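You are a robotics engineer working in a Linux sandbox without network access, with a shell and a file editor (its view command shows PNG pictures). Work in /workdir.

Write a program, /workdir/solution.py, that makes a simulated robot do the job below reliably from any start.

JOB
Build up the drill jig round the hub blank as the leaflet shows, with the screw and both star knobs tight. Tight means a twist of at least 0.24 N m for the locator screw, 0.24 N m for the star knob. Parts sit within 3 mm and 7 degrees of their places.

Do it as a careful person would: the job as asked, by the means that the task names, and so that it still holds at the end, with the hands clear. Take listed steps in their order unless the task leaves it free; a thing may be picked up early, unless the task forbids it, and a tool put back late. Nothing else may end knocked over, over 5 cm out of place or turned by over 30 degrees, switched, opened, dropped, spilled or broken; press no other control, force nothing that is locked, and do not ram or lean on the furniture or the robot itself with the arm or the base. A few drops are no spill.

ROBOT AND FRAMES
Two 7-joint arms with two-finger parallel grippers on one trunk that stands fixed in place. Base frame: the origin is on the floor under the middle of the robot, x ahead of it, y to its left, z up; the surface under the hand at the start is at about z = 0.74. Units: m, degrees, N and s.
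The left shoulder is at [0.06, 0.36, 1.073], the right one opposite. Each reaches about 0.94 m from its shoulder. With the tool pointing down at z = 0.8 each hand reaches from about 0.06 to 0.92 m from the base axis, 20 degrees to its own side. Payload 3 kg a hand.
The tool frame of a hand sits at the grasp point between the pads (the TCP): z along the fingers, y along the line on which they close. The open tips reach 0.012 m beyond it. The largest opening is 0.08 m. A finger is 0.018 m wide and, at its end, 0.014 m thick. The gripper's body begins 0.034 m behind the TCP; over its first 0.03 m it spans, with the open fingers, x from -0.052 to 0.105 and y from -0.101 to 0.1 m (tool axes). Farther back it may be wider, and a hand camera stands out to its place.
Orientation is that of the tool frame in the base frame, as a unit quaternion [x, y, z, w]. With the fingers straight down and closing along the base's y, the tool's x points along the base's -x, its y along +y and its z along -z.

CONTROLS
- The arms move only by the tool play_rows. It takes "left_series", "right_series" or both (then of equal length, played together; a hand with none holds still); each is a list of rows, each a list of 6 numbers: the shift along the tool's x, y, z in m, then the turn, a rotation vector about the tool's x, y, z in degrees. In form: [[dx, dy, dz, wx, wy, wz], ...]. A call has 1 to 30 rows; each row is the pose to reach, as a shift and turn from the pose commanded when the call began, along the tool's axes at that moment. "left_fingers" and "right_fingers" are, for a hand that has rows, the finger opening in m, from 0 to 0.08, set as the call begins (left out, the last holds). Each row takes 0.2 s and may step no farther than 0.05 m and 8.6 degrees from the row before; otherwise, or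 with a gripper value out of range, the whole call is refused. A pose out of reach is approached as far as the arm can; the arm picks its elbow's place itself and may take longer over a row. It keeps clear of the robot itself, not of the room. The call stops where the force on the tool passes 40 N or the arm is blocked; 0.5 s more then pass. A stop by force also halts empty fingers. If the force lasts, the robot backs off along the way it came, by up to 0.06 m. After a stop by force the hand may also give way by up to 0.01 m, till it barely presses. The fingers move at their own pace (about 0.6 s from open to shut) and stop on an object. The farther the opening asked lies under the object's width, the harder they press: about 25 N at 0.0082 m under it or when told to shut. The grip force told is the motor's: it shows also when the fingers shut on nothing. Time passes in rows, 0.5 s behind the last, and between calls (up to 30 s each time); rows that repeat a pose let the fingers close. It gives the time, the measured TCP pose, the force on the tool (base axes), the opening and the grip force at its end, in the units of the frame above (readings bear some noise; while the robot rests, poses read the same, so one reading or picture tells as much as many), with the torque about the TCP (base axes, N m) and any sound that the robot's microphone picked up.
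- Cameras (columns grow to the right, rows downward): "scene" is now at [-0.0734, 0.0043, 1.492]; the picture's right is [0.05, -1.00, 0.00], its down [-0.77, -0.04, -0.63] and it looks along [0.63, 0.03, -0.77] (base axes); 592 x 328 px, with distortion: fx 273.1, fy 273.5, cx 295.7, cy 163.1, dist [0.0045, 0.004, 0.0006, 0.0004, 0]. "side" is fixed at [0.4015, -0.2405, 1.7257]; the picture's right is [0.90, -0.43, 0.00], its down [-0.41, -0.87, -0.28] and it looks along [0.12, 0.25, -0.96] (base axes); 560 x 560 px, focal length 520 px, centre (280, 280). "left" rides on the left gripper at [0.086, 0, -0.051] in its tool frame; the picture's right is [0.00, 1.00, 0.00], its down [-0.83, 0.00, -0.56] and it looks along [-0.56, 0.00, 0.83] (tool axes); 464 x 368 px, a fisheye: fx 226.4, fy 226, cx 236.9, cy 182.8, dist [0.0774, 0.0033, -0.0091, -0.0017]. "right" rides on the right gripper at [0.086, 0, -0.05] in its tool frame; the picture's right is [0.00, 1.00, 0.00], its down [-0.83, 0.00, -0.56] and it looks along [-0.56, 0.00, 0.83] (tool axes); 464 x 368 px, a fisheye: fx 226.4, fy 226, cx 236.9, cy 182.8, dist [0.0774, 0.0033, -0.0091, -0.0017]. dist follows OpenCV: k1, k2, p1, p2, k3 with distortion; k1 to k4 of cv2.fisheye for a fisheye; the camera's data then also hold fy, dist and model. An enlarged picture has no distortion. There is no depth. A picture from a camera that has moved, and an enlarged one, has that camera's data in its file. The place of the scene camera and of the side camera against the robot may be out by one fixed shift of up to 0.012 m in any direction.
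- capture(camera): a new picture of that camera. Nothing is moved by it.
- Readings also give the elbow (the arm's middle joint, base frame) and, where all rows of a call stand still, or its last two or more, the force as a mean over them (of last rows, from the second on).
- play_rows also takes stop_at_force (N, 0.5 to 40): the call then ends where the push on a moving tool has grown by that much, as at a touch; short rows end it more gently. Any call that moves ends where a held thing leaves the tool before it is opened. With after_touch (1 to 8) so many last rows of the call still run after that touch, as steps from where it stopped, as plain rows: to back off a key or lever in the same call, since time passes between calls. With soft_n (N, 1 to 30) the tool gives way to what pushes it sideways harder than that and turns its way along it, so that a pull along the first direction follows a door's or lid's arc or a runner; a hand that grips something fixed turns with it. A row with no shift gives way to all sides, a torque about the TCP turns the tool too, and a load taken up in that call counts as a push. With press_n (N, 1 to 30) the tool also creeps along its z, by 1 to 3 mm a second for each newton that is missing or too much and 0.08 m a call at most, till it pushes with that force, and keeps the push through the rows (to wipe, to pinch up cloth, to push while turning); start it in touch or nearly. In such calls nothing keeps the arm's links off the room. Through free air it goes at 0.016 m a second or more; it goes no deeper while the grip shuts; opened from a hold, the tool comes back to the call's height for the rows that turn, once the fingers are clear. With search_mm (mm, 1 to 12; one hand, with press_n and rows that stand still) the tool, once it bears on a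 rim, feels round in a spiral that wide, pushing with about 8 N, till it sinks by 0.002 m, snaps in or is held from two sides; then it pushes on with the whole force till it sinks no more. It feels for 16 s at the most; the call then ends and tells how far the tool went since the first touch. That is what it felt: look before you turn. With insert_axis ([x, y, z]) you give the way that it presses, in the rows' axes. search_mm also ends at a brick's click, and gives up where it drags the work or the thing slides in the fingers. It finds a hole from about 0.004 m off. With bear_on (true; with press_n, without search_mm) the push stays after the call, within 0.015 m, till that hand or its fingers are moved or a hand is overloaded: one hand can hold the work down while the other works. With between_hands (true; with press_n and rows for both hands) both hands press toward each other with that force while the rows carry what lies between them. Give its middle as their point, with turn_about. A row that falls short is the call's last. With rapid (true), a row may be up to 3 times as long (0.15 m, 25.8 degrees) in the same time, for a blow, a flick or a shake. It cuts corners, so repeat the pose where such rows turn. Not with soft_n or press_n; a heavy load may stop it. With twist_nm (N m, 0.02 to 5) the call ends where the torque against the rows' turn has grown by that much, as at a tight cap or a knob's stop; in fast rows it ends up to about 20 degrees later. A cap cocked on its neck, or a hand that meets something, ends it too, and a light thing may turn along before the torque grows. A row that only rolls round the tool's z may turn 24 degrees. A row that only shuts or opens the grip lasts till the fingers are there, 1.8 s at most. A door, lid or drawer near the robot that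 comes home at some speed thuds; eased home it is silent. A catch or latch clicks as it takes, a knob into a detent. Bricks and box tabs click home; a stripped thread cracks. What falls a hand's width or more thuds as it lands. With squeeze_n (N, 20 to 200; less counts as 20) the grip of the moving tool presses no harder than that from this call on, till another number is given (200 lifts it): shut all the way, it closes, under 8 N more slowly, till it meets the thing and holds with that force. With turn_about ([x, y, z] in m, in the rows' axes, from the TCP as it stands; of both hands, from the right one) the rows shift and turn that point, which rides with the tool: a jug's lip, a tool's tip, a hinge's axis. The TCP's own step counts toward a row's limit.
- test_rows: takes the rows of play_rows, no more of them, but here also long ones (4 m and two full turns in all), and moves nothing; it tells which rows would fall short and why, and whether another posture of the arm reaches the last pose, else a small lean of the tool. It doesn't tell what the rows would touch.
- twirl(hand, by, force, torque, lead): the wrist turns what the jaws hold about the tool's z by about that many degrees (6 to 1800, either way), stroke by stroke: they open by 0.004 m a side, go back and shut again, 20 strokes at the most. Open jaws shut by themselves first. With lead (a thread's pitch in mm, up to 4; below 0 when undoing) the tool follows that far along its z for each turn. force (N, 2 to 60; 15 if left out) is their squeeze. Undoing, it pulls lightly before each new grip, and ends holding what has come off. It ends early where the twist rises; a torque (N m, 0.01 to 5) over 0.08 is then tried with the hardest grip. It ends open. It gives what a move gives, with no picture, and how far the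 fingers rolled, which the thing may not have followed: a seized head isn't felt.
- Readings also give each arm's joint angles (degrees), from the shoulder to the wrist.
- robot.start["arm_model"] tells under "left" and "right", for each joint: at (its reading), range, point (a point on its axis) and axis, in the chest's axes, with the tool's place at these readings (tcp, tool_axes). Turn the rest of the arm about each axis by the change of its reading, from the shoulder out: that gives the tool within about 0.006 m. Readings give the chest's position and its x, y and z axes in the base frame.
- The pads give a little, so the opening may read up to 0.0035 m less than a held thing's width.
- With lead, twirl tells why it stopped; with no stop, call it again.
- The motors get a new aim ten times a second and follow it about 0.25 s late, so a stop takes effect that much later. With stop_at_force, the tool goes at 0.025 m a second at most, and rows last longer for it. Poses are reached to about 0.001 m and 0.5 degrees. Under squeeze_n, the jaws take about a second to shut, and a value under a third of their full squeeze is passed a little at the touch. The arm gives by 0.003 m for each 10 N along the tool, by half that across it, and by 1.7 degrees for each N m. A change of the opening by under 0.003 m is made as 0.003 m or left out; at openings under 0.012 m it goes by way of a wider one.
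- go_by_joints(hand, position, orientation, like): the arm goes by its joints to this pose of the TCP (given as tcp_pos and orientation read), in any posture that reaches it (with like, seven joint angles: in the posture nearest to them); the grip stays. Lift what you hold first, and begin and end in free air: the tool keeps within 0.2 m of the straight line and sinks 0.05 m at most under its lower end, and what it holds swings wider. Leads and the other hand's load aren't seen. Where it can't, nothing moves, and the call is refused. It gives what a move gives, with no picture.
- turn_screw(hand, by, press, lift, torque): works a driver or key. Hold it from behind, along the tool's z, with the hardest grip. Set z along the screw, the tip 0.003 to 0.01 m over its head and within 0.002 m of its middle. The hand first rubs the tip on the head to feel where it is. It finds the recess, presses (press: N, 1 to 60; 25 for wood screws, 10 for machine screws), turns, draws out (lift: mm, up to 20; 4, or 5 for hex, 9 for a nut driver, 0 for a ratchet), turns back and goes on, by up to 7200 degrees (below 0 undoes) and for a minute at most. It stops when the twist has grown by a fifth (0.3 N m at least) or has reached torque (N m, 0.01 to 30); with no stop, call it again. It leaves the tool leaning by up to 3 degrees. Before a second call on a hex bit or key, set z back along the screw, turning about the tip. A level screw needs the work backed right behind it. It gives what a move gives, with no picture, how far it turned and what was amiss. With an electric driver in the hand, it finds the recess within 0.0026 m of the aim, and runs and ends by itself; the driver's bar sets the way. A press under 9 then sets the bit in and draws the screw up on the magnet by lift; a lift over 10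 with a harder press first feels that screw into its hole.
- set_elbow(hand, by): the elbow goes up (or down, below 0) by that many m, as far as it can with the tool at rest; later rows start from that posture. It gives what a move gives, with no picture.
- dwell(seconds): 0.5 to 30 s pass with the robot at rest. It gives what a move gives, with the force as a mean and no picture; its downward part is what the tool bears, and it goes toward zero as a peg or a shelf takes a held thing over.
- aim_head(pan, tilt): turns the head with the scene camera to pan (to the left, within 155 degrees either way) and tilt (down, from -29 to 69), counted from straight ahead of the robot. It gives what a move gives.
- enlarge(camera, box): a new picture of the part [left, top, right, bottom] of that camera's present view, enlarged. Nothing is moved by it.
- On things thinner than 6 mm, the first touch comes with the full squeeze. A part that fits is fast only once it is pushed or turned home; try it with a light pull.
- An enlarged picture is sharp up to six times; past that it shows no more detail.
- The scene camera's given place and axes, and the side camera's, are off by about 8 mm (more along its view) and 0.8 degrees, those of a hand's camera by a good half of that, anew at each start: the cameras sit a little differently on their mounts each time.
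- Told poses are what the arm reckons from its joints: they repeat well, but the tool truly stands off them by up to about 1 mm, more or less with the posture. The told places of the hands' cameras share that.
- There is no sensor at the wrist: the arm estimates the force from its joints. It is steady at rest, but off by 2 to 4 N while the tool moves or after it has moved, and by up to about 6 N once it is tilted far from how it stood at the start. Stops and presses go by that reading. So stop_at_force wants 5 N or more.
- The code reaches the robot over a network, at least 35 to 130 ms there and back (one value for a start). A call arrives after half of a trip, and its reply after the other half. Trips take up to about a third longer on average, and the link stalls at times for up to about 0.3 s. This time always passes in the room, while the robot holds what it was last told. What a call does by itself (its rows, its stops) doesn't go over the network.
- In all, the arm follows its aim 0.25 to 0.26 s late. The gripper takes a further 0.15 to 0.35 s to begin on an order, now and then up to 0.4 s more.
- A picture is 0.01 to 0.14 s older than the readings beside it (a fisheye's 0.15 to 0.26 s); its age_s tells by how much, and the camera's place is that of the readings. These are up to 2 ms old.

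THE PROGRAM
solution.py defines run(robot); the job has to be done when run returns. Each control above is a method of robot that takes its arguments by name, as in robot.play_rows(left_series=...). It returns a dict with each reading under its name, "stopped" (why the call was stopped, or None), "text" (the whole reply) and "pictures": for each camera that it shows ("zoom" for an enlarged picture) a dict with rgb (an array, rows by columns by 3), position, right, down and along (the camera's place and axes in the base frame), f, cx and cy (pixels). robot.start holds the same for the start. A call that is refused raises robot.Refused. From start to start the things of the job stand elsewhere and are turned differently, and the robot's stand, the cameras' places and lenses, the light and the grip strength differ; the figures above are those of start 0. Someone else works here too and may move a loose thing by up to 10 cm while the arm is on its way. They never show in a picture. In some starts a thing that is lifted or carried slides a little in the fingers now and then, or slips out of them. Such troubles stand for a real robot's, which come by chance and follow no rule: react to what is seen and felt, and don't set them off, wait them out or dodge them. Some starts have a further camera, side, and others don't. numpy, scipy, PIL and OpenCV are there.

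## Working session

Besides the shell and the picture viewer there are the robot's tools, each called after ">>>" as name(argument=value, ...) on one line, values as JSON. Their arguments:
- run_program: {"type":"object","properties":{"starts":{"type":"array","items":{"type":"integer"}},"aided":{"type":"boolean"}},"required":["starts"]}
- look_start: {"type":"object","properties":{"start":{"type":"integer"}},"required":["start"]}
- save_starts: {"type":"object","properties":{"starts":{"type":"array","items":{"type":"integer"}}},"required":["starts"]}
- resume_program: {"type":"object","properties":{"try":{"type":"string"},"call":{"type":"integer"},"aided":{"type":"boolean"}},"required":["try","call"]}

Start 0 reads:
t: 0.0
left_tcp_pos: [0.5036, 0.1694, 0.9833]
left_orientation: [-0.001, 1.0, 0.0, -0.001]
left_force: [0.0, 0.0, 0.0]
left_wrist_torque: [0.0, 0.0, 0.0]
left_width: 0.0799
left_finger_force: 0.0
left_joint angles: [16.3, -4.2, 6.9, 137.5, 0.8, 46.8, 22.8]
left_elbow: [0.1127, 0.3339, 1.394]
right_tcp_pos: [0.4527, -0.269, 1.0149]
right_orientation: [0.0, 1.0, 0.0, 0.001]
right_force: [0.0, 0.0, 0.0]
right_wrist_torque: [0.0, 0.0, 0.0]
right_width: 0.0799
right_finger_force: 0.0
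right_joint angles: [6.0, -21.2, 7.1, 149.7, 3.2, 51.3, 10.5]
right_elbow: [0.021, -0.354, 1.3968]
chest position: [0.0001, 0.0, 1.073]
chest axes: [[1.0, 0.0, 0.0], [0.0, 1.0, 0.0], [0.0, 0.0, 1.0]]
head pan, tilt: [2.7, 50.6]
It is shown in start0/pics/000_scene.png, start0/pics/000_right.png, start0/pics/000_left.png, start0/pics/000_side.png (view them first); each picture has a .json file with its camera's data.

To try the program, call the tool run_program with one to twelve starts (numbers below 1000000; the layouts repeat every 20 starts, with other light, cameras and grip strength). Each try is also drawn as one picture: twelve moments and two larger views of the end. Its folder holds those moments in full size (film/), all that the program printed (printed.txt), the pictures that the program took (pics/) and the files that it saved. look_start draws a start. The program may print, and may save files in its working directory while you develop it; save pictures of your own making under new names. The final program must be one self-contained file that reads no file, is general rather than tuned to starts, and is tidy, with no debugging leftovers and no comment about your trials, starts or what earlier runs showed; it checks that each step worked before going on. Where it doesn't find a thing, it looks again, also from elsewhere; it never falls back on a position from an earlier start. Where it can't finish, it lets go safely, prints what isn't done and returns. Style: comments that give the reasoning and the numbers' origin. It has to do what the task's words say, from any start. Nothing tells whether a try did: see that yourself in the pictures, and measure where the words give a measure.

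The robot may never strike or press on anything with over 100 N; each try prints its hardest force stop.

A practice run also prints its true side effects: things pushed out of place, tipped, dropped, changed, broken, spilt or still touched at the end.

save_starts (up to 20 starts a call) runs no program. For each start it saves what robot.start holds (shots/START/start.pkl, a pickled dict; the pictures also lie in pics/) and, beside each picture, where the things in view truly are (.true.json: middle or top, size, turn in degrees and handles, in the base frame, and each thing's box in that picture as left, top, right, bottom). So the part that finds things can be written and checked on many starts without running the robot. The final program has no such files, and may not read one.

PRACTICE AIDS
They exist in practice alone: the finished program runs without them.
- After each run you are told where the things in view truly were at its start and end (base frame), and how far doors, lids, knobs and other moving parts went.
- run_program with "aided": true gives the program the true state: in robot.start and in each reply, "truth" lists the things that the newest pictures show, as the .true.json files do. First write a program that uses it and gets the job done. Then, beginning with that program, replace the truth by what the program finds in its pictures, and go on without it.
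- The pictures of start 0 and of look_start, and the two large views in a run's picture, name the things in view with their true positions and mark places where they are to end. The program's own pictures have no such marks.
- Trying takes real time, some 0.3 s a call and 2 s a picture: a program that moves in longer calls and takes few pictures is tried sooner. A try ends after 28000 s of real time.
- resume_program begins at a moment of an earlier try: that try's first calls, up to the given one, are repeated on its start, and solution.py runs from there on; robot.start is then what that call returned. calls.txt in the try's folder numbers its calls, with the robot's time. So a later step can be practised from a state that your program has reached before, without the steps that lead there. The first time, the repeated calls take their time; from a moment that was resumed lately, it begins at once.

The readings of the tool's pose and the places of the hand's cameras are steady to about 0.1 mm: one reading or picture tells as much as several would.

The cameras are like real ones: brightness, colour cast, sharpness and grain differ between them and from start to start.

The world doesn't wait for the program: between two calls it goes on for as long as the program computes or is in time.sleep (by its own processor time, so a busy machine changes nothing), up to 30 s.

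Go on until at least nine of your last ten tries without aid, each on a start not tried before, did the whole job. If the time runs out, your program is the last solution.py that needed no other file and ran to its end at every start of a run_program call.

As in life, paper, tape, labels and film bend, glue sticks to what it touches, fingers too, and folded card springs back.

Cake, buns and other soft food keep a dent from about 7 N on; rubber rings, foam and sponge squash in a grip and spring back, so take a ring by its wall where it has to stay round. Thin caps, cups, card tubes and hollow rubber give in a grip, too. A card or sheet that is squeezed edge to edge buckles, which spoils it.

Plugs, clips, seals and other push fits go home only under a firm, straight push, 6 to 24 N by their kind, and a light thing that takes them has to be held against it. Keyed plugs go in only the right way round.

```bash
cd /workdir; ls -laR . | head -50; cat start0/pics/*.json; nproc; free -g; python3 -c "import cv2, scipy, numpy, sys; print(cv2.__version__, scipy.__version__, numpy.__version__, sys.version)"; pip list 2>/dev/null
```

```text
.:
total 16
drwxr-xr-x  4 agent agent 4096 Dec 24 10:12 .
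drwxr-xr-x 22 root  root  4096 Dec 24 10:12 ..
drwxr-xr-x  2 agent agent 4096 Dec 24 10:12 pics
drwxr-xr-x  3 agent agent 4096 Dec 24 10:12 start0

./pics:
total 8
drwxr-xr-x 2 agent agent 4096 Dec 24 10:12 .
drwxr-xr-x 4 agent agent 4096 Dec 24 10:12 ..

./start0:
total 12
drwxr-xr-x 3 agent agent 4096 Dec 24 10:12 .
drwxr-xr-x 4 agent agent 4096 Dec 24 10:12 ..
drwxr-xr-x 2 agent agent 4096 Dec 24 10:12 pics

./start0/pics:
total 1480
drwxr-xr-x 2 agent agent   4096 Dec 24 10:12 .
drwxr-xr-x 3 agent agent   4096 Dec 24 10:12 ..
-rw-r--r-- 1 agent agent    271 Jan  1  1970 000_left.json
-rw-r--r-- 1 agent agent 281152 Jan  1  1970 000_left.png
-rw-r--r-- 1 agent agent    271 Jan  1  1970 000_right.json
-rw-r--r-- 1 agent agent 288771 Jan  1  1970 000_right.png
-rw-r--r-- 1 agent agent    273 Jan  1  1970 000_scene.json
-rw-r--r-- 1 agent agent 319911 Jan  1  1970 000_scene.png
-rw-r--r-- 1 agent agent    199 Jan  1  1970 000_side.json
-rw-r--r-- 1 agent agent 590514 Jan  1  1970 000_side.png
{"position": [0.4168, 0.1693, 1.034], "right": [-0.0018, 1.0, 0.0004], "down": [0.8283, 0.0013, 0.5603], "along": [0.5603, 0.0015, -0.8283], "f": 226.4, "cx": 236.9, "cy": 182.8, "fy": 226.0, "dist": [0.0774, 0.0033, -0.0091, -0.0017], "model": "fisheye", "age_s": 0.202}{"position": [0.366, -0.2689, 1.0656], "right": [0.0008, 1.0, 0.0003], "down": [0.826, -0.0009, 0.5636], "along": [0.5636, -0.0001, -0.826], "f": 226.4, "cx": 236.9, "cy": 182.8, "fy": 226.0, "dist": [0.0774, 0.0033, -0.0091, -0.0017], "model": "fisheye", "age_s": 0.252}{"position": [-0.0734, 0.0043, 1.492], "right": [0.0478, -0.9989, 0.0], "down": [-0.7719, -0.037, -0.6346], "along": [0.6339, 0.0304, -0.7728], "f": 273.1, "cx": 295.7, "cy": 163.1, "fy": 273.5, "dist": [0.0045, 0.004, 0.0006, 0.0004, 0], "model": "radial",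 "age_s": 0.114}{"position": [0.4015, -0.2405, 1.7257], "right": [0.9031, -0.4294, 0.0], "down": [-0.4121, -0.8668, -0.2807], "along": [0.1205, 0.2535, -0.9598], "f": 520.5, "cx": 280.0, "cy": 280.0, "age_s": 0.136}2
               total        used        free      shared  buff/cache   available
Mem:               3           0           3           0           0           3
Swap:              0           0           0
4.12.0 1.16.1 2.3.5 3.13.15 (main, Aug  5 2026, 12:25:43) [GCC 15.3.0]
```

View /workdir/start0/pics/000_scene.png

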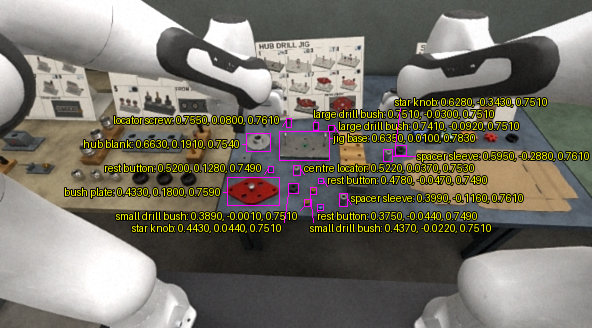

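View /workdir/start0/pics/000_right.png

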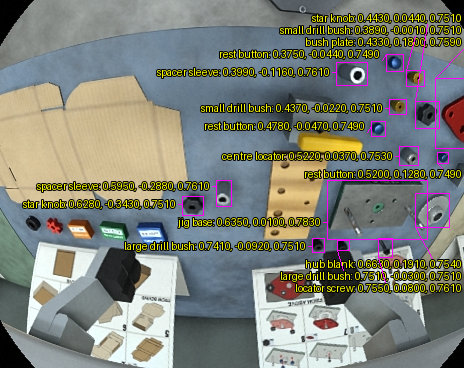

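View /workdir/start0/pics/000_left.png

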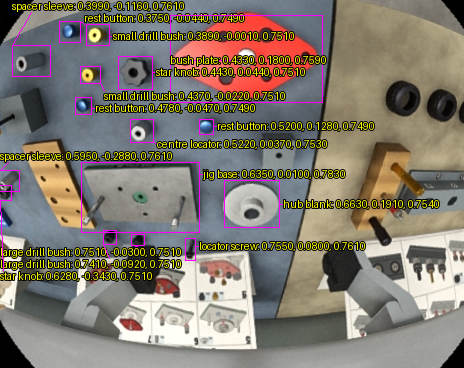

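View /workdir/start0/pics/000_side.png

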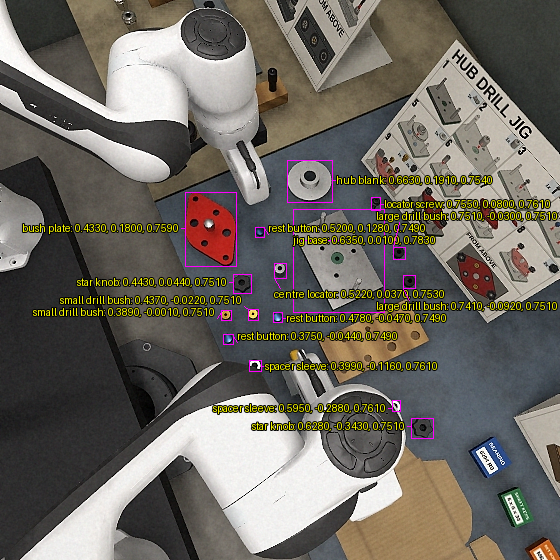

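>>> save_starts(starts=[0,1,2,3,4,5,6,7,8,9,10,11,12,13,14,15,16,17,18,19])

```text
shots/0: start.pkl, pics/000_scene.true.json, pics/000_right.true.json, pics/000_left.true.json, pics/000_side.true.json
shots/1: start.pkl, pics/000_scene.true.json, pics/000_right.true.json, pics/000_left.true.json, pics/000_side.true.json
shots/2: start.pkl, pics/000_scene.true.json, pics/000_right.true.json, pics/000_left.true.json, pics/000_side.true.json
shots/3: start.pkl, pics/000_scene.true.json, pics/000_right.true.json, pics/000_left.true.json, pics/000_side.true.json
shots/4: start.pkl, pics/000_scene.true.json, pics/000_right.true.json, pics/000_left.true.json, pics/000_side.true.json
shots/5: start.pkl, pics/000_scene.true.json, pics/000_right.true.json, pics/000_left.true.json, pics/000_side.true.json
shots/6: start.pkl, pics/000_scene.true.json, pics/000_right.true.json, pics/000_left.true.json, pics/000_side.true.json
shots/7: start.pkl, pics/000_scene.true.json, pics/000_right.true.json, pics/000_left.true.json, pics/000_side.true.json
shots/8: start.pkl, pics/000_scene.true.json, pics/000_right.true.json, pics/000_left.true.json, pics/000_side.true.json
shots/9: start.pkl, pics/000_scene.true.json, pics/000_right.true.json, pics/000_left.true.json, pics/000_side.true.json
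shots/10: start.pkl, pics/000_scene.true.json, pics/000_right.true.json, pics/000_left.true.json, pics/000_side.true.json
shots/11: start.pkl, pics/000_scene.true.json, pics/000_right.true.json, pics/000_left.true.json, pics/000_side.true.json
shots/12: start.pkl, pics/000_scene.true.json, pics/000_right.true.json, pics/000_left.true.json, pics/000_side.true.json
shots/13: start.pkl, pics/000_scene.true.json, pics/000_right.true.json, pics/000_left.true.json, pics/000_side.true.json
shots/14: start.pkl, pics/000_scene.true.json, pics/000_right.true.json, pics/000_left.true.json, pics/000_side.true.json
shots/15: start.pkl, pics/000_scene.true.json, pics/000_right.true.json, pics/000_left.true.json, pics/000_side.true.json
shots/16: start.pkl, pics/000_scene.true.json, pics/000_right.true.json, pics/000_left.true.json, pics/000_side.true.json
shots/17: start.pkl, pics/000_scene.true.json, pics/000_right.true.json, pics/000_left.true.json, pics/000_side.true.json
shots/18: start.pkl, pics/000_scene.true.json, pics/000_right.true.json, pics/000_left.true.json, pics/000_side.true.json
shots/19: start.pkl, pics/000_scene.true.json, pics/000_right.true.json, pics/000_left.true.json, pics/000_side.true.json
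```

```bash
cd /workdir; cat > solution.py <<'EOF'
import numpy as np, pickle
def run(robot):
    print({k:v for k,v in robot.start.items() if k not in('pictures',)})
    print(dir(robot))
    r=robot.enlarge(camera='scene', box=[250,30,375,125])
    print(r['text'])
    r=robot.enlarge(camera='scene', box=[250,35,312,80])
    r=robot.enlarge(camera='scene', box=[305,35,370,80])
    r=robot.enlarge(camera='scene', box=[250,75,312,120])
    r=robot.enlarge(camera='scene', box=[305,75,370,120])
    r=robot.enlarge(camera='side', box=[350,30,560,330])
    r=robot.enlarge(camera='side', box=[270,180,420,330])
    r=robot.enlarge(camera='left', box=[70,140,220,260])
    r=robot.enlarge(camera='left', box=[170,0,330,120])
    r=robot.enlarge(camera='left', box=[0,10,160,150])
    r=robot.enlarge(camera='left', box=[170,160,300,270])
    r=robot.enlarge(camera='right', box=[270,80,400,260])
    print(r)
EOF
```

```text
(no output)
```

>>> run_program(starts=[0], aided=true)

```text
start 0: the program ran to its end; ended at 1 s after 12 calls; force stops 0; side effects: none; picture: runs/002_start0/film.png
truly, at the start (base frame, m): jig base middle [0.635, 0.01, 0.783], turned -90.0 degrees; centre locator middle [0.522, 0.037, 0.753], turned 99.0 degrees; rest button middle [0.52, 0.128, 0.749], turned -4.0 degrees; rest button middle [0.375, -0.044, 0.749], turned 58.0 degrees; rest button middle [0.478, -0.047, 0.749], turned 29.0 degrees; hub blank middle [0.663, 0.191, 0.754], turned -134.0 degrees; bush plate middle [0.433, 0.18, 0.759], turned -88.0 degrees; spacer sleeve middle [0.399, -0.116, 0.761], turned -118.0 degrees; spacer sleeve middle [0.595, -0.288, 0.761], turned -159.0 degrees; large drill bush middle [0.751, -0.03, 0.751], turned 105.0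 degrees; large drill bush middle [0.741, -0.092, 0.751], turned -14.0 degrees; small drill bush middle [0.389, -0.001, 0.751], turned 37.0 degrees; small drill bush middle [0.437, -0.022, 0.751], turned 158.0 degrees; locator screw middle [0.755, 0.08, 0.761], turned -90.0 degrees; star knob middle [0.443, 0.044, 0.751], turned 73.0 degrees; star knob middle [0.628, -0.343, 0.751], turned 81.0 degrees
truly, at the end (base frame, m): jig base middle [0.635, 0.01, 0.783], turned -90.0 degrees; centre locator middle [0.522, 0.037, 0.753], turned 99.0 degrees; rest button middle [0.52, 0.128, 0.749], turned -4.0 degrees; rest button middle [0.375, -0.044, 0.749], turned 58.0 degrees; rest button middle [0.478, -0.047, 0.749], turned 29.0 degrees; hub blank middle [0.663, 0.191, 0.754], turned -134.0 degrees; bush plate middle [0.433, 0.18, 0.759], turned -88.0 degrees; spacer sleeve middle [0.399, -0.116, 0.761], turned -118.0 degrees; spacer sleeve middle [0.595, -0.288, 0.761], turned -159.0 degrees; large drill bush middle [0.751, -0.03, 0.751], turned 105.0 degrees; large drill bush middle [0.741, -0.092, 0.751], turned -14.0 degrees; small drill bush middle [0.389, -0.001, 0.751], turned 37.0 degrees; small drill bush middle [0.437, -0.022, 0.751], turned 158.0 degrees; locator screw middle [0.755, 0.08, 0.761], turned -90.0 degrees; star knob middle [0.443, 0.044, 0.751], turned 73.0 degrees; star knob middle [0.628, -0.343, 0.751], turned 81.0 degrees
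74, 0.782]}, {'name': 'spacer sleeve', 'centre': [0.595, -0.288, 0.761], 'size': [0.022, 0.022, 0.042], 'yaw': -159.0, 'tilt': 0, 'foot_top_z': [0.74, 0.782]}, {'name': 'large drill bush', 'centre': [0.751, -0.03, 0.751], 'size': [0.022, 0.022, 0.022], 'yaw': 105.0, 'tilt': 0, 'foot_top_z': [0.74, 0.762]}, {'name': 'large drill bush', 'centre': [0.741, -0.092, 0.751], 'size': [0.022, 0.022, 0.022], 'yaw': -14.0, 'tilt': 0, 'foot_top_z': [0.74, 0.762]}, {'name': 'small drill bush', 'centre': [0.389, -0.001, 0.751], 'size': [0.018, 0.018, 0.022], 'yaw': 37.0, 'tilt': 0, 'foot_top_z': [0.74, 0.762]}, {'name': 'small drill bush', 'centre': [0.437, -0.022, 0.751], 'size': [0.018, 0.018, 0.022], 'yaw': 158.0, 'tilt': 0, 'foot_top_z': [0.74, 0.762]}, {'name': 'locator screw', 'centre': [0.755, 0.08, 0.761], 'size': [0.018, 0.018, 0.043], 'yaw': -90.0, 'tilt': 0, 'foot_top_z': [0.74, 0.783]}, {'name': 'star knob', 'centre': [0.443, 0.044, 0.751], 'size': [0.036, 0.031, 0.023], 'yaw': 73.0, 'tilt': 0, 'foot_top_z': [0.74, 0.763]}, {'name': 'star knob', 'centre': [0.628, -0.343, 0.751], 'size': [0.036, 0.031, 0.023], 'yaw': 81.0, 'tilt': 0, 'foot_top_z': [0.74, 0.763]}], 'pictures': {'zoom': {'position': array([ 0.366 , -0.2689,  1.0656]), 'right': array([7.e-04, 1.e+00, 3.e-04]), 'down': array([ 8.260e-01, -8.000e-04,  5.636e-01]), 'along': array([ 5.636e-01, -1.000e-04, -8.260e-01]), 'f': 476.8, 'cx': -15.7, 'cy': 268.2, 'age_s': 0.231, 'rgb': array([[[ 96, 112, 126],
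        [ 96, 113, 127],
        [ 95, 114, 125],
        ...,
        [ 48,  48,  33],
        [ 72,  66,  45],
        [ 91,  81,  52]],

       [[ 96, 112, 126],
        [ 97, 114, 127],
        [ 96, 113, 127],
        ...,
        [ 55,  61,  57],
        [ 51,  55,  47],
        [ 54,  58,  45]],

       [[ 97, 115, 128],
        [ 94, 111, 125],
        [ 95, 110, 127],
        ...,
        [ 83,  96, 103],
        [ 84,  98, 103],
        [ 93, 107, 110]],

       ...,

       [[ 75,  88, 102],
        [ 76,  90, 102],
        [ 71,  85,  97],
        ...,
        [ 83, 101, 116],
        [ 84, 102, 118],
        [ 86, 103, 118]],

       [[ 74,  87,  99],
        [ 73,  87,  99],
        [ 71,  86,  97],
        ...,
        [ 82, 100, 114],
        [ 83, 102, 117],
        [ 85, 102, 117]],

       [[ 74,  88, 100],
        [ 72,  85,  98],
        [ 73,  86,  98],
        ...,
        [ 82, 100, 116],
        [ 82, 101, 116],
        [ 83, 100, 115]]], shape=(464, 464, 3), dtype=uint8)}}}
```

```bash
cd /workdir; ls -R runs | head -60; head -c 7000 runs/002_start0/printed.txt; echo; cat shots/0/pics/000_scene.true.json; cat runs/002_start0/calls.txt
```

```text
runs:
002_start0

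runs/002_start0:
calls.txt
film
film.png
pics
printed.txt
solution.py

runs/002_start0/film:
00_0s.png
01_0s.png
02_0s.png
03_0s.png
04_0s.png
05_0s.png
06_1s.png
07_1s.png
08_1s.png
09_1s.png
10_1s.png
11_1s.png

runs/002_start0/pics:
000_left.json
000_left.png
000_right.json
000_right.png
000_scene.json
000_scene.png
000_side.json
000_side.png
001_zoom.json
001_zoom.png
002_zoom.json
002_zoom.png
003_zoom.json
003_zoom.png
004_zoom.json
004_zoom.png
005_zoom.json
005_zoom.png
006_zoom.json
006_zoom.png
007_zoom.json
007_zoom.png
008_zoom.json
008_zoom.png
009_zoom.json
009_zoom.png
010_zoom.json
010_zoom.png
011_zoom.json
011_zoom.png
012_zoom.json
012_zoom.png
{'stopped': None, 'text': 't: 0.0\nleft_tcp_pos: [0.5036, 0.1694, 0.9833]\nleft_orientation: [-0.001, 1.0, 0.0, -0.001]\nleft_force: [0.0, 0.0, 0.0]\nleft_wrist_torque: [0.0, 0.0, 0.0]\nleft_width: 0.0799\nleft_finger_force: 0.0\nleft_joint angles: [16.3, -4.2, 6.9, 137.5, 0.8, 46.8, 22.8]\nleft_elbow: [0.1127, 0.3339, 1.394]\nright_tcp_pos: [0.4527, -0.269, 1.0149]\nright_orientation: [0.0, 1.0, 0.0, 0.001]\nright_force: [0.0, 0.0, 0.0]\nright_wrist_torque: [0.0, 0.0, 0.0]\nright_width: 0.0799\nright_finger_force: 0.0\nright_joint angles: [6.0, -21.2, 7.1, 149.7, 3.2, 51.3, 10.5]\nright_elbow: [0.021, -0.354, 1.3968]\nchest position: [0.0001, 0.0, 1.073]\nchest axes: [[1.0, 0.0, 0.0], [0.0, 1.0, 0.0], [0.0, 0.0, 1.0]]\nhead pan, tilt: [2.7, 50.6]', 't': 0.0, 'left_tcp_pos': [0.5036, 0.1694, 0.9833], 'left_orientation': [-0.001, 1.0, 0.0, -0.001], 'left_force': [0.0, 0.0, 0.0], 'left_wrist_torque': [0.0, 0.0, 0.0], 'left_width': 0.0799, 'left_finger_force': 0.0, 'left_joint angles': [16.3, -4.2, 6.9, 137.5, 0.8, 46.8, 22.8], 'left_elbow': [0.1127, 0.3339, 1.394], 'right_tcp_pos': [0.4527, -0.269, 1.0149], 'right_orientation':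 [0.0, 1.0, 0.0, 0.001], 'right_force': [0.0, 0.0, 0.0], 'right_wrist_torque': [0.0, 0.0, 0.0], 'right_width': 0.0799, 'right_finger_force': 0.0, 'right_joint angles': [6.0, -21.2, 7.1, 149.7, 3.2, 51.3, 10.5], 'right_elbow': [0.021, -0.354, 1.3968], 'chest position': [0.0001, 0.0, 1.073], 'chest axes': [[1.0, 0.0, 0.0], [0.0, 1.0, 0.0], [0.0, 0.0, 1.0]], 'head pan, tilt': [2.7, 50.6], 'truth': [{'name': 'jig base', 'centre': [0.635, 0.01, 0.783], 'size': [0.18, 0.11, 0.086], 'yaw': -90.0, 'tilt': 0, 'foot_top_z': [0.74, 0.826]}, {'name': 'centre locator', 'centre': [0.522, 0.037, 0.753], 'size': [0.024, 0.024, 0.027], 'yaw': 99.0, 'tilt': 0, 'foot_top_z': [0.74, 0.767]}, {'name': 'rest button', 'centre': [0.52, 0.128, 0.749], 'size': [0.018, 0.018, 0.019], 'yaw': -4.0, 'tilt': 0, 'foot_top_z': [0.74, 0.759]}, {'name': 'rest button', 'centre': [0.375, -0.044, 0.749], 'size': [0.018, 0.018, 0.019], 'yaw': 58.0, 'tilt': 0, 'foot_top_z': [0.74, 0.759]}, {'name': 'rest button', 'centre': [0.478, -0.047, 0.749], 'size': [0.018, 0.018, 0.019], 'yaw': 29.0, 'tilt': 0, 'foot_top_z': [0.74, 0.759]}, {'name': 'hub blank', 'centre': [0.663, 0.191, 0.754], 'size': [0.092, 0.092, 0.028], 'yaw': -134.0, 'tilt': 0, 'foot_top_z': [0.74, 0.768]}, {'name': 'bush plate', 'centre': [0.433, 0.18, 0.759], 'size': [0.174, 0.104, 0.037], 'yaw': -88.0, 'tilt': 0, 'foot_top_z': [0.74, 0.777]}, {'name': 'spacer sleeve', 'centre': [0.399, -0.116, 0.761], 'size': [0.022, 0.022, 0.042], 'yaw': -118.0, 'tilt': 0, 'foot_top_z': [0.74, 0.782]}, {'name': 'spacer sleeve', 'centre': [0.595, -0.288, 0.761], 'size': [0.022, 0.022, 0.042], 'yaw': -159.0, 'tilt': 0, 'foot_top_z': [0.74, 0.782]}, {'name': 'large drill bush', 'centre': [0.751, -0.03, 0.751], 'size': [0.022, 0.022, 0.022], 'yaw': 105.0, 'tilt': 0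, 'foot_top_z': [0.74, 0.762]}, {'name': 'large drill bush', 'centre': [0.741, -0.092, 0.751], 'size': [0.022, 0.022, 0.022], 'yaw': -14.0, 'tilt': 0, 'foot_top_z': [0.74, 0.762]}, {'name': 'small drill bush', 'centre': [0.389, -0.001, 0.751], 'size': [0.018, 0.018, 0.022], 'yaw': 37.0, 'tilt': 0, 'foot_top_z': [0.74, 0.762]}, {'name': 'small drill bush', 'centre': [0.437, -0.022, 0.751], 'size': [0.018, 0.018, 0.022], 'yaw': 158.0, 'tilt': 0, 'foot_top_z': [0.74, 0.762]}, {'name': 'locator screw', 'centre': [0.755, 0.08, 0.761], 'size': [0.018, 0.018, 0.043], 'yaw': -90.0, 'tilt': 0, 'foot_top_z': [0.74, 0.783]}, {'name': 'star knob', 'centre': [0.443, 0.044, 0.751], 'size': [0.036, 0.031, 0.023], 'yaw': 73.0, 'tilt': 0, 'foot_top_z': [0.74, 0.763]}, {'name': 'star knob', 'centre': [0.628, -0.343, 0.751], 'size': [0.036, 0.031, 0.023], 'yaw': 81.0, 'tilt': 0, 'foot_top_z': [0.74, 0.763]}], 'arm_model': {'left': {'at': [16.27, -4.19, 6.93, 137.52, 0.76, 46.76, 22.8], 'range': [[-164.0, 164.0], [-99.0, 99.0], [-164.0, 164.0], [6.0, 174.0], [-164.0, 164.0], [-33.0, 179.0], [-209.0, 119.0]], 'point': [[0.06, 0.36, 0.0], [0.06, 0.36, 0.0], [0.0379, 0.3665, 0.3152], [0.1135, 0.334, 0.3211], [0.4229, 0.2034, 0.1174], [0.4229, 0.2034, 0.1174], [0.5038, 0.1695, 0.0102]], 'axis': [[0.0, 0.0, -1.0], [0.2802, 0.9599, 0.0], [0.0701, -0.0205, -0.9973], [0.3937, 0.9192, 0.0088], [-0.6706, 0.2807, 0.6867], [0.3854, 0.9227, -0.0008], [0.0023, -0.0001, 1.0]], 'slides': [False, False, False, False, False, False, False], 'tcp': [0.5036, 0.1696, -0.0898], 'tool_axes': [[-1.0, -0.0022, 0.0023], [-0.0022, 1.0, 0.0001], [-0.0023, 0.0001, -1.0]]}, 'right': {'at': [5.97, -21.2, 7.05, 149.73, 3.24, 51.29, 10.54], 'range': [[-164.0, 164.0], [-99.0, 99.0], [-164.0, 164.0], [6.0, 174.0], [-164.0, 164.0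], [-33.0, 179.0], [-209.0, 119.0]], 'point': [[0.06, -0.36, 0.0], [0.06, -0.36, 0.0], [-0.0537, -0.3719, 0.2946], [0.0212, -0.3539, 0.3242], [0.3659, -0.2851, 0.1488], [0.3659, -0.2851, 0.1488], [0.4525, -0.2691, 0.042]], 'axis': [[0.0, 0.0, 1.0], [-0.104, 0.9946, 0.0], [-0.3597, -0.0376, 0.9323], [-0.217, 0.9752, -0.0444], [0.7681, 0.1425, -0.6243], [-0.1827, 0.9832, -0.0003], [0.0014, -0.0001, -1.0]], 'slides': [False, False, False, False, False, False, False], 'tcp': [0.4527, -0.2691, -0.058], 'tool_axes': [[-1.0, 0.0003, -0.0014], [0.0003, 1.0, -0.0001], [0.0014, -0.0001, -1.0]]}}}
['Refused', '__class__', '__delattr__', '__dict__', '__dir__', '__doc__', '__eq__', '__firstlineno__', '__format__', '__ge__', '__getattr__', '__getattribute__', '__getstate__', '__gt__', '__hash__', '__init__', '__init_subclass__', '__le__', '__lt__', '__module__', '__ne__', '__new__', '__reduce__', '__reduce_ex__', '__repr__', '__setattr__', '__sizeof__', '__static_attributes__', '__str__', '__subclasshook__', '__weakref__', '_answer', '_n', 'start']
3.46 times; it has an f, cx and cy of its own
{'stopped': None, 'text': '2.11 times; it has an f, cx and cy of its own', '2.11 times; it has an f, cx and cy of its own': '', 'truth': [{'name': 'jig base', 'centre': [0.635, 0.01, 0.783], 'size': [0.18, 0.11, 0.086], 'yaw': -90.0, 'tilt': 0, 'foot_top_z': [0.74, 0.826]}, {'name': 'centre locator', 'centre': [0.522, 0.037, 0.753], 'size': [0.024, 0.024, 0.027], 'yaw': 99.0, 'tilt': 0, 'foot_top_z': [0.74, 0.767]}, {'name': 'rest button', 'centre': [0.52, 0.128, 0.749], 'size': [0.018, 0.018, 0.019], 'yaw': -4.0, 'tilt': 0, 'foot_top_z': [0.74, 0.759]}, {'name': 'rest button', 'centre': [0.375, -0.044, 0.749], 'size': [0.018, 0.018, 0.019], 'yaw': 58.0, 'tilt': 0, 'foot_top_z': [0.74, 0.759]},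 {'name': 'rest button', 'centre': [0.478, -0.047, 0.749], 'size': [0.018, 0.018, 0.019], 'yaw': 29.0, 'tilt': 0, 'foot_top_z': [0.74, 0.759]}, {'name': 'hub blank', 'centre': [0.663, 0.191, 0.754], 'size': [0.092, 0.092, 0.028], 'yaw': -134.0, 'tilt': 0, 'foot_top_z': [0.74, 0.768]}, {'name': 'bush plate', 'centre': [0.433, 0.18, 0.759], 'size': [0.174, 0.104, 0.037], 'yaw': -88.0, 'tilt': 0, 'foot_top_z': [0.74, 0.777]}, {'name': 'spacer sleeve',
{"time_s": 0.0, "things": [{"name": "jig base", "centre": [0.635, 0.01, 0.783], "size": [0.18, 0.11, 0.086], "yaw": -90.0, "tilt": 0, "foot_top_z": [0.74, 0.826], "box": [279, 131, 329, 160]}, {"name": "centre locator", "centre": [0.522, 0.037, 0.753], "size": [0.024, 0.024, 0.027], "yaw": 99.0, "tilt": 0, "foot_top_z": [0.74, 0.767], "box": [293, 165, 300, 175]}, {"name": "rest button", "centre": [0.52, 0.128, 0.749], "size": [0.018, 0.018, 0.019], "yaw": -4.0, "tilt": 0, "foot_top_z": [0.74, 0.759], "box": [268, 166, 273, 172]}, {"name": "rest button", "centre": [0.375, -0.044, 0.749], "size": [0.018, 0.018, 0.019], "yaw": 58.0, "tilt": 0, "foot_top_z": [0.74, 0.759], "box": [317, 204, 323, 210]}, {"name": "rest button", "centre": [0.478, -0.047, 0.749], "size": [0.018, 0.018, 0.019], "yaw": 29.0, "tilt": 0, "foot_top_z": [0.74, 0.759], "box": [318, 178, 323, 183]}, {"name": "hub blank", "centre": [0.663, 0.191, 0.754], "size": [0.092, 0.092, 0.028], "yaw": -134.0, "tilt": 0, "foot_top_z": [0.74, 0.768], "box": [246, 133, 270, 151]}, {"name": "bush plate", "centre": [0.433, 0.18, 0.759], "size": [0.174, 0.104, 0.037], "yaw": -88.0, "tilt": 0, "foot_top_z": [0.74, 0.777], "box": [227, 177, 279, 205]}, {"name": "spacer sleeve", "centre": [0.399, -0.116, 0.761], "size": [0.022, 0.022, 0.042], "yaw": -118.0, "tilt": 0, "foot_top_z":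 [0.74, 0.782], "box": [339, 193, 347, 206]}, {"name": "spacer sleeve", "centre": [0.595, -0.288, 0.761], "size": [0.022, 0.022, 0.042], "yaw": -159.0, "tilt": 0, "foot_top_z": [0.74, 0.782], "box": [383, 149, 392, 161]}, {"name": "large drill bush", "centre": [0.751, -0.03, 0.751], "size": [0.022, 0.022, 0.022], "yaw": 105.0, "tilt": 0, "foot_top_z": [0.74, 0.762], "box": [313, 122, 318, 130]}, {"name": "large drill bush", "centre": [0.741, -0.092, 0.751], "size": [0.022, 0.022, 0.022], "yaw": -14.0, "tilt": 0, "foot_top_z": [0.74, 0.762], "box": [328, 125, 334, 131]}, {"name": "small drill bush", "centre": [0.389, -0.001, 0.751], "size": [0.018, 0.018, 0.022], "yaw": 37.0, "tilt": 0, "foot_top_z": [0.74, 0.762], "box": [304, 199, 310, 206]}, {"name": "small drill bush", "centre": [0.437, -0.022, 0.751], "size": [0.018, 0.018, 0.022], "yaw": 158.0, "tilt": 0, "foot_top_z": [0.74, 0.762], "box": [310, 187, 316, 194]}, {"name": "locator screw", "centre": [0.755, 0.08, 0.761], "size": [0.018, 0.018, 0.043], "yaw": -90.0, "tilt": 0, "foot_top_z": [0.74, 0.783], "box": [286, 118, 291, 127]}, {"name": "star knob", "centre": [0.443, 0.044, 0.751], "size": [0.036, 0.031, 0.023], "yaw": 73.0, "tilt": 0, "foot_top_z": [0.74, 0.763], "box": [288, 183, 298, 193]}, {"name": "star knob", "centre": [0.628, -0.343, 0.751], "size": [0.036, 0.031, 0.023], "yaw": 81.0, "tilt": 0, "foot_top_z": [0.74, 0.763], "box": [395, 145, 406, 155]}]}1 0.1 s enlarge
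2 0.2 s enlarge
3 0.3 s enlarge
4 0.3 s enlarge
5 0.4 s enlarge
6 0.5 s enlarge
7 0.6 s enlarge
8 0.7 s enlarge
9 0.8 s enlarge
10 0.9 s enlarge
11 1.0 s enlarge
12 1.1 s enlarge
```

View /workdir/runs/002_start0/pics/001_zoom.png

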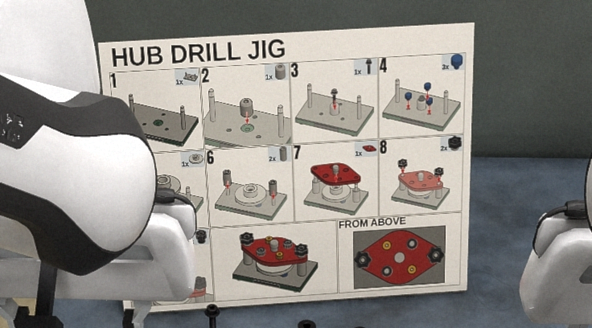

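View /workdir/runs/002_start0/pics/006_zoom.png

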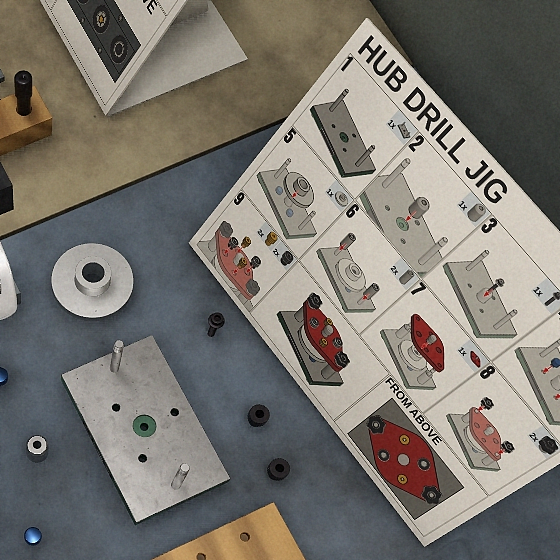

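```bash
cd /workdir; python3 -c "
from PIL import Image
ims=[Image.open(f'runs/002_start0/pics/{i:03d}_zoom.png') for i in range(2,6)]
print([i.size for i in ims])
w=max(i.size[0] for i in ims);h=max(i.size[1] for i in ims)
M=Image.new('RGB',(2*w,2*h))
for k,i in enumerate(ims): M.paste(i,((k%2)*w,(k//2)*h))
M.save('/tmp/m1.png')
ims=[Image.open(f'runs/002_start0/pics/{i:03d}_zoom.png') for i in range(7,13)]
print([i.size for i in ims])
w=max(i.size[0] for i in ims);h=max(i.size[1] for i in ims)
M=Image.new('RGB',(3*w,2*h))
for k,i in enumerate(ims): M.paste(i,((k%3)*w,(k//3)*h))
M.save('/tmp/m2.png')
"
```

```text
[(592, 328), (592, 328), (592, 328), (592, 328)]
[(560, 560), (464, 464), (464, 464), (464, 464), (464, 464), (464, 464)]
```

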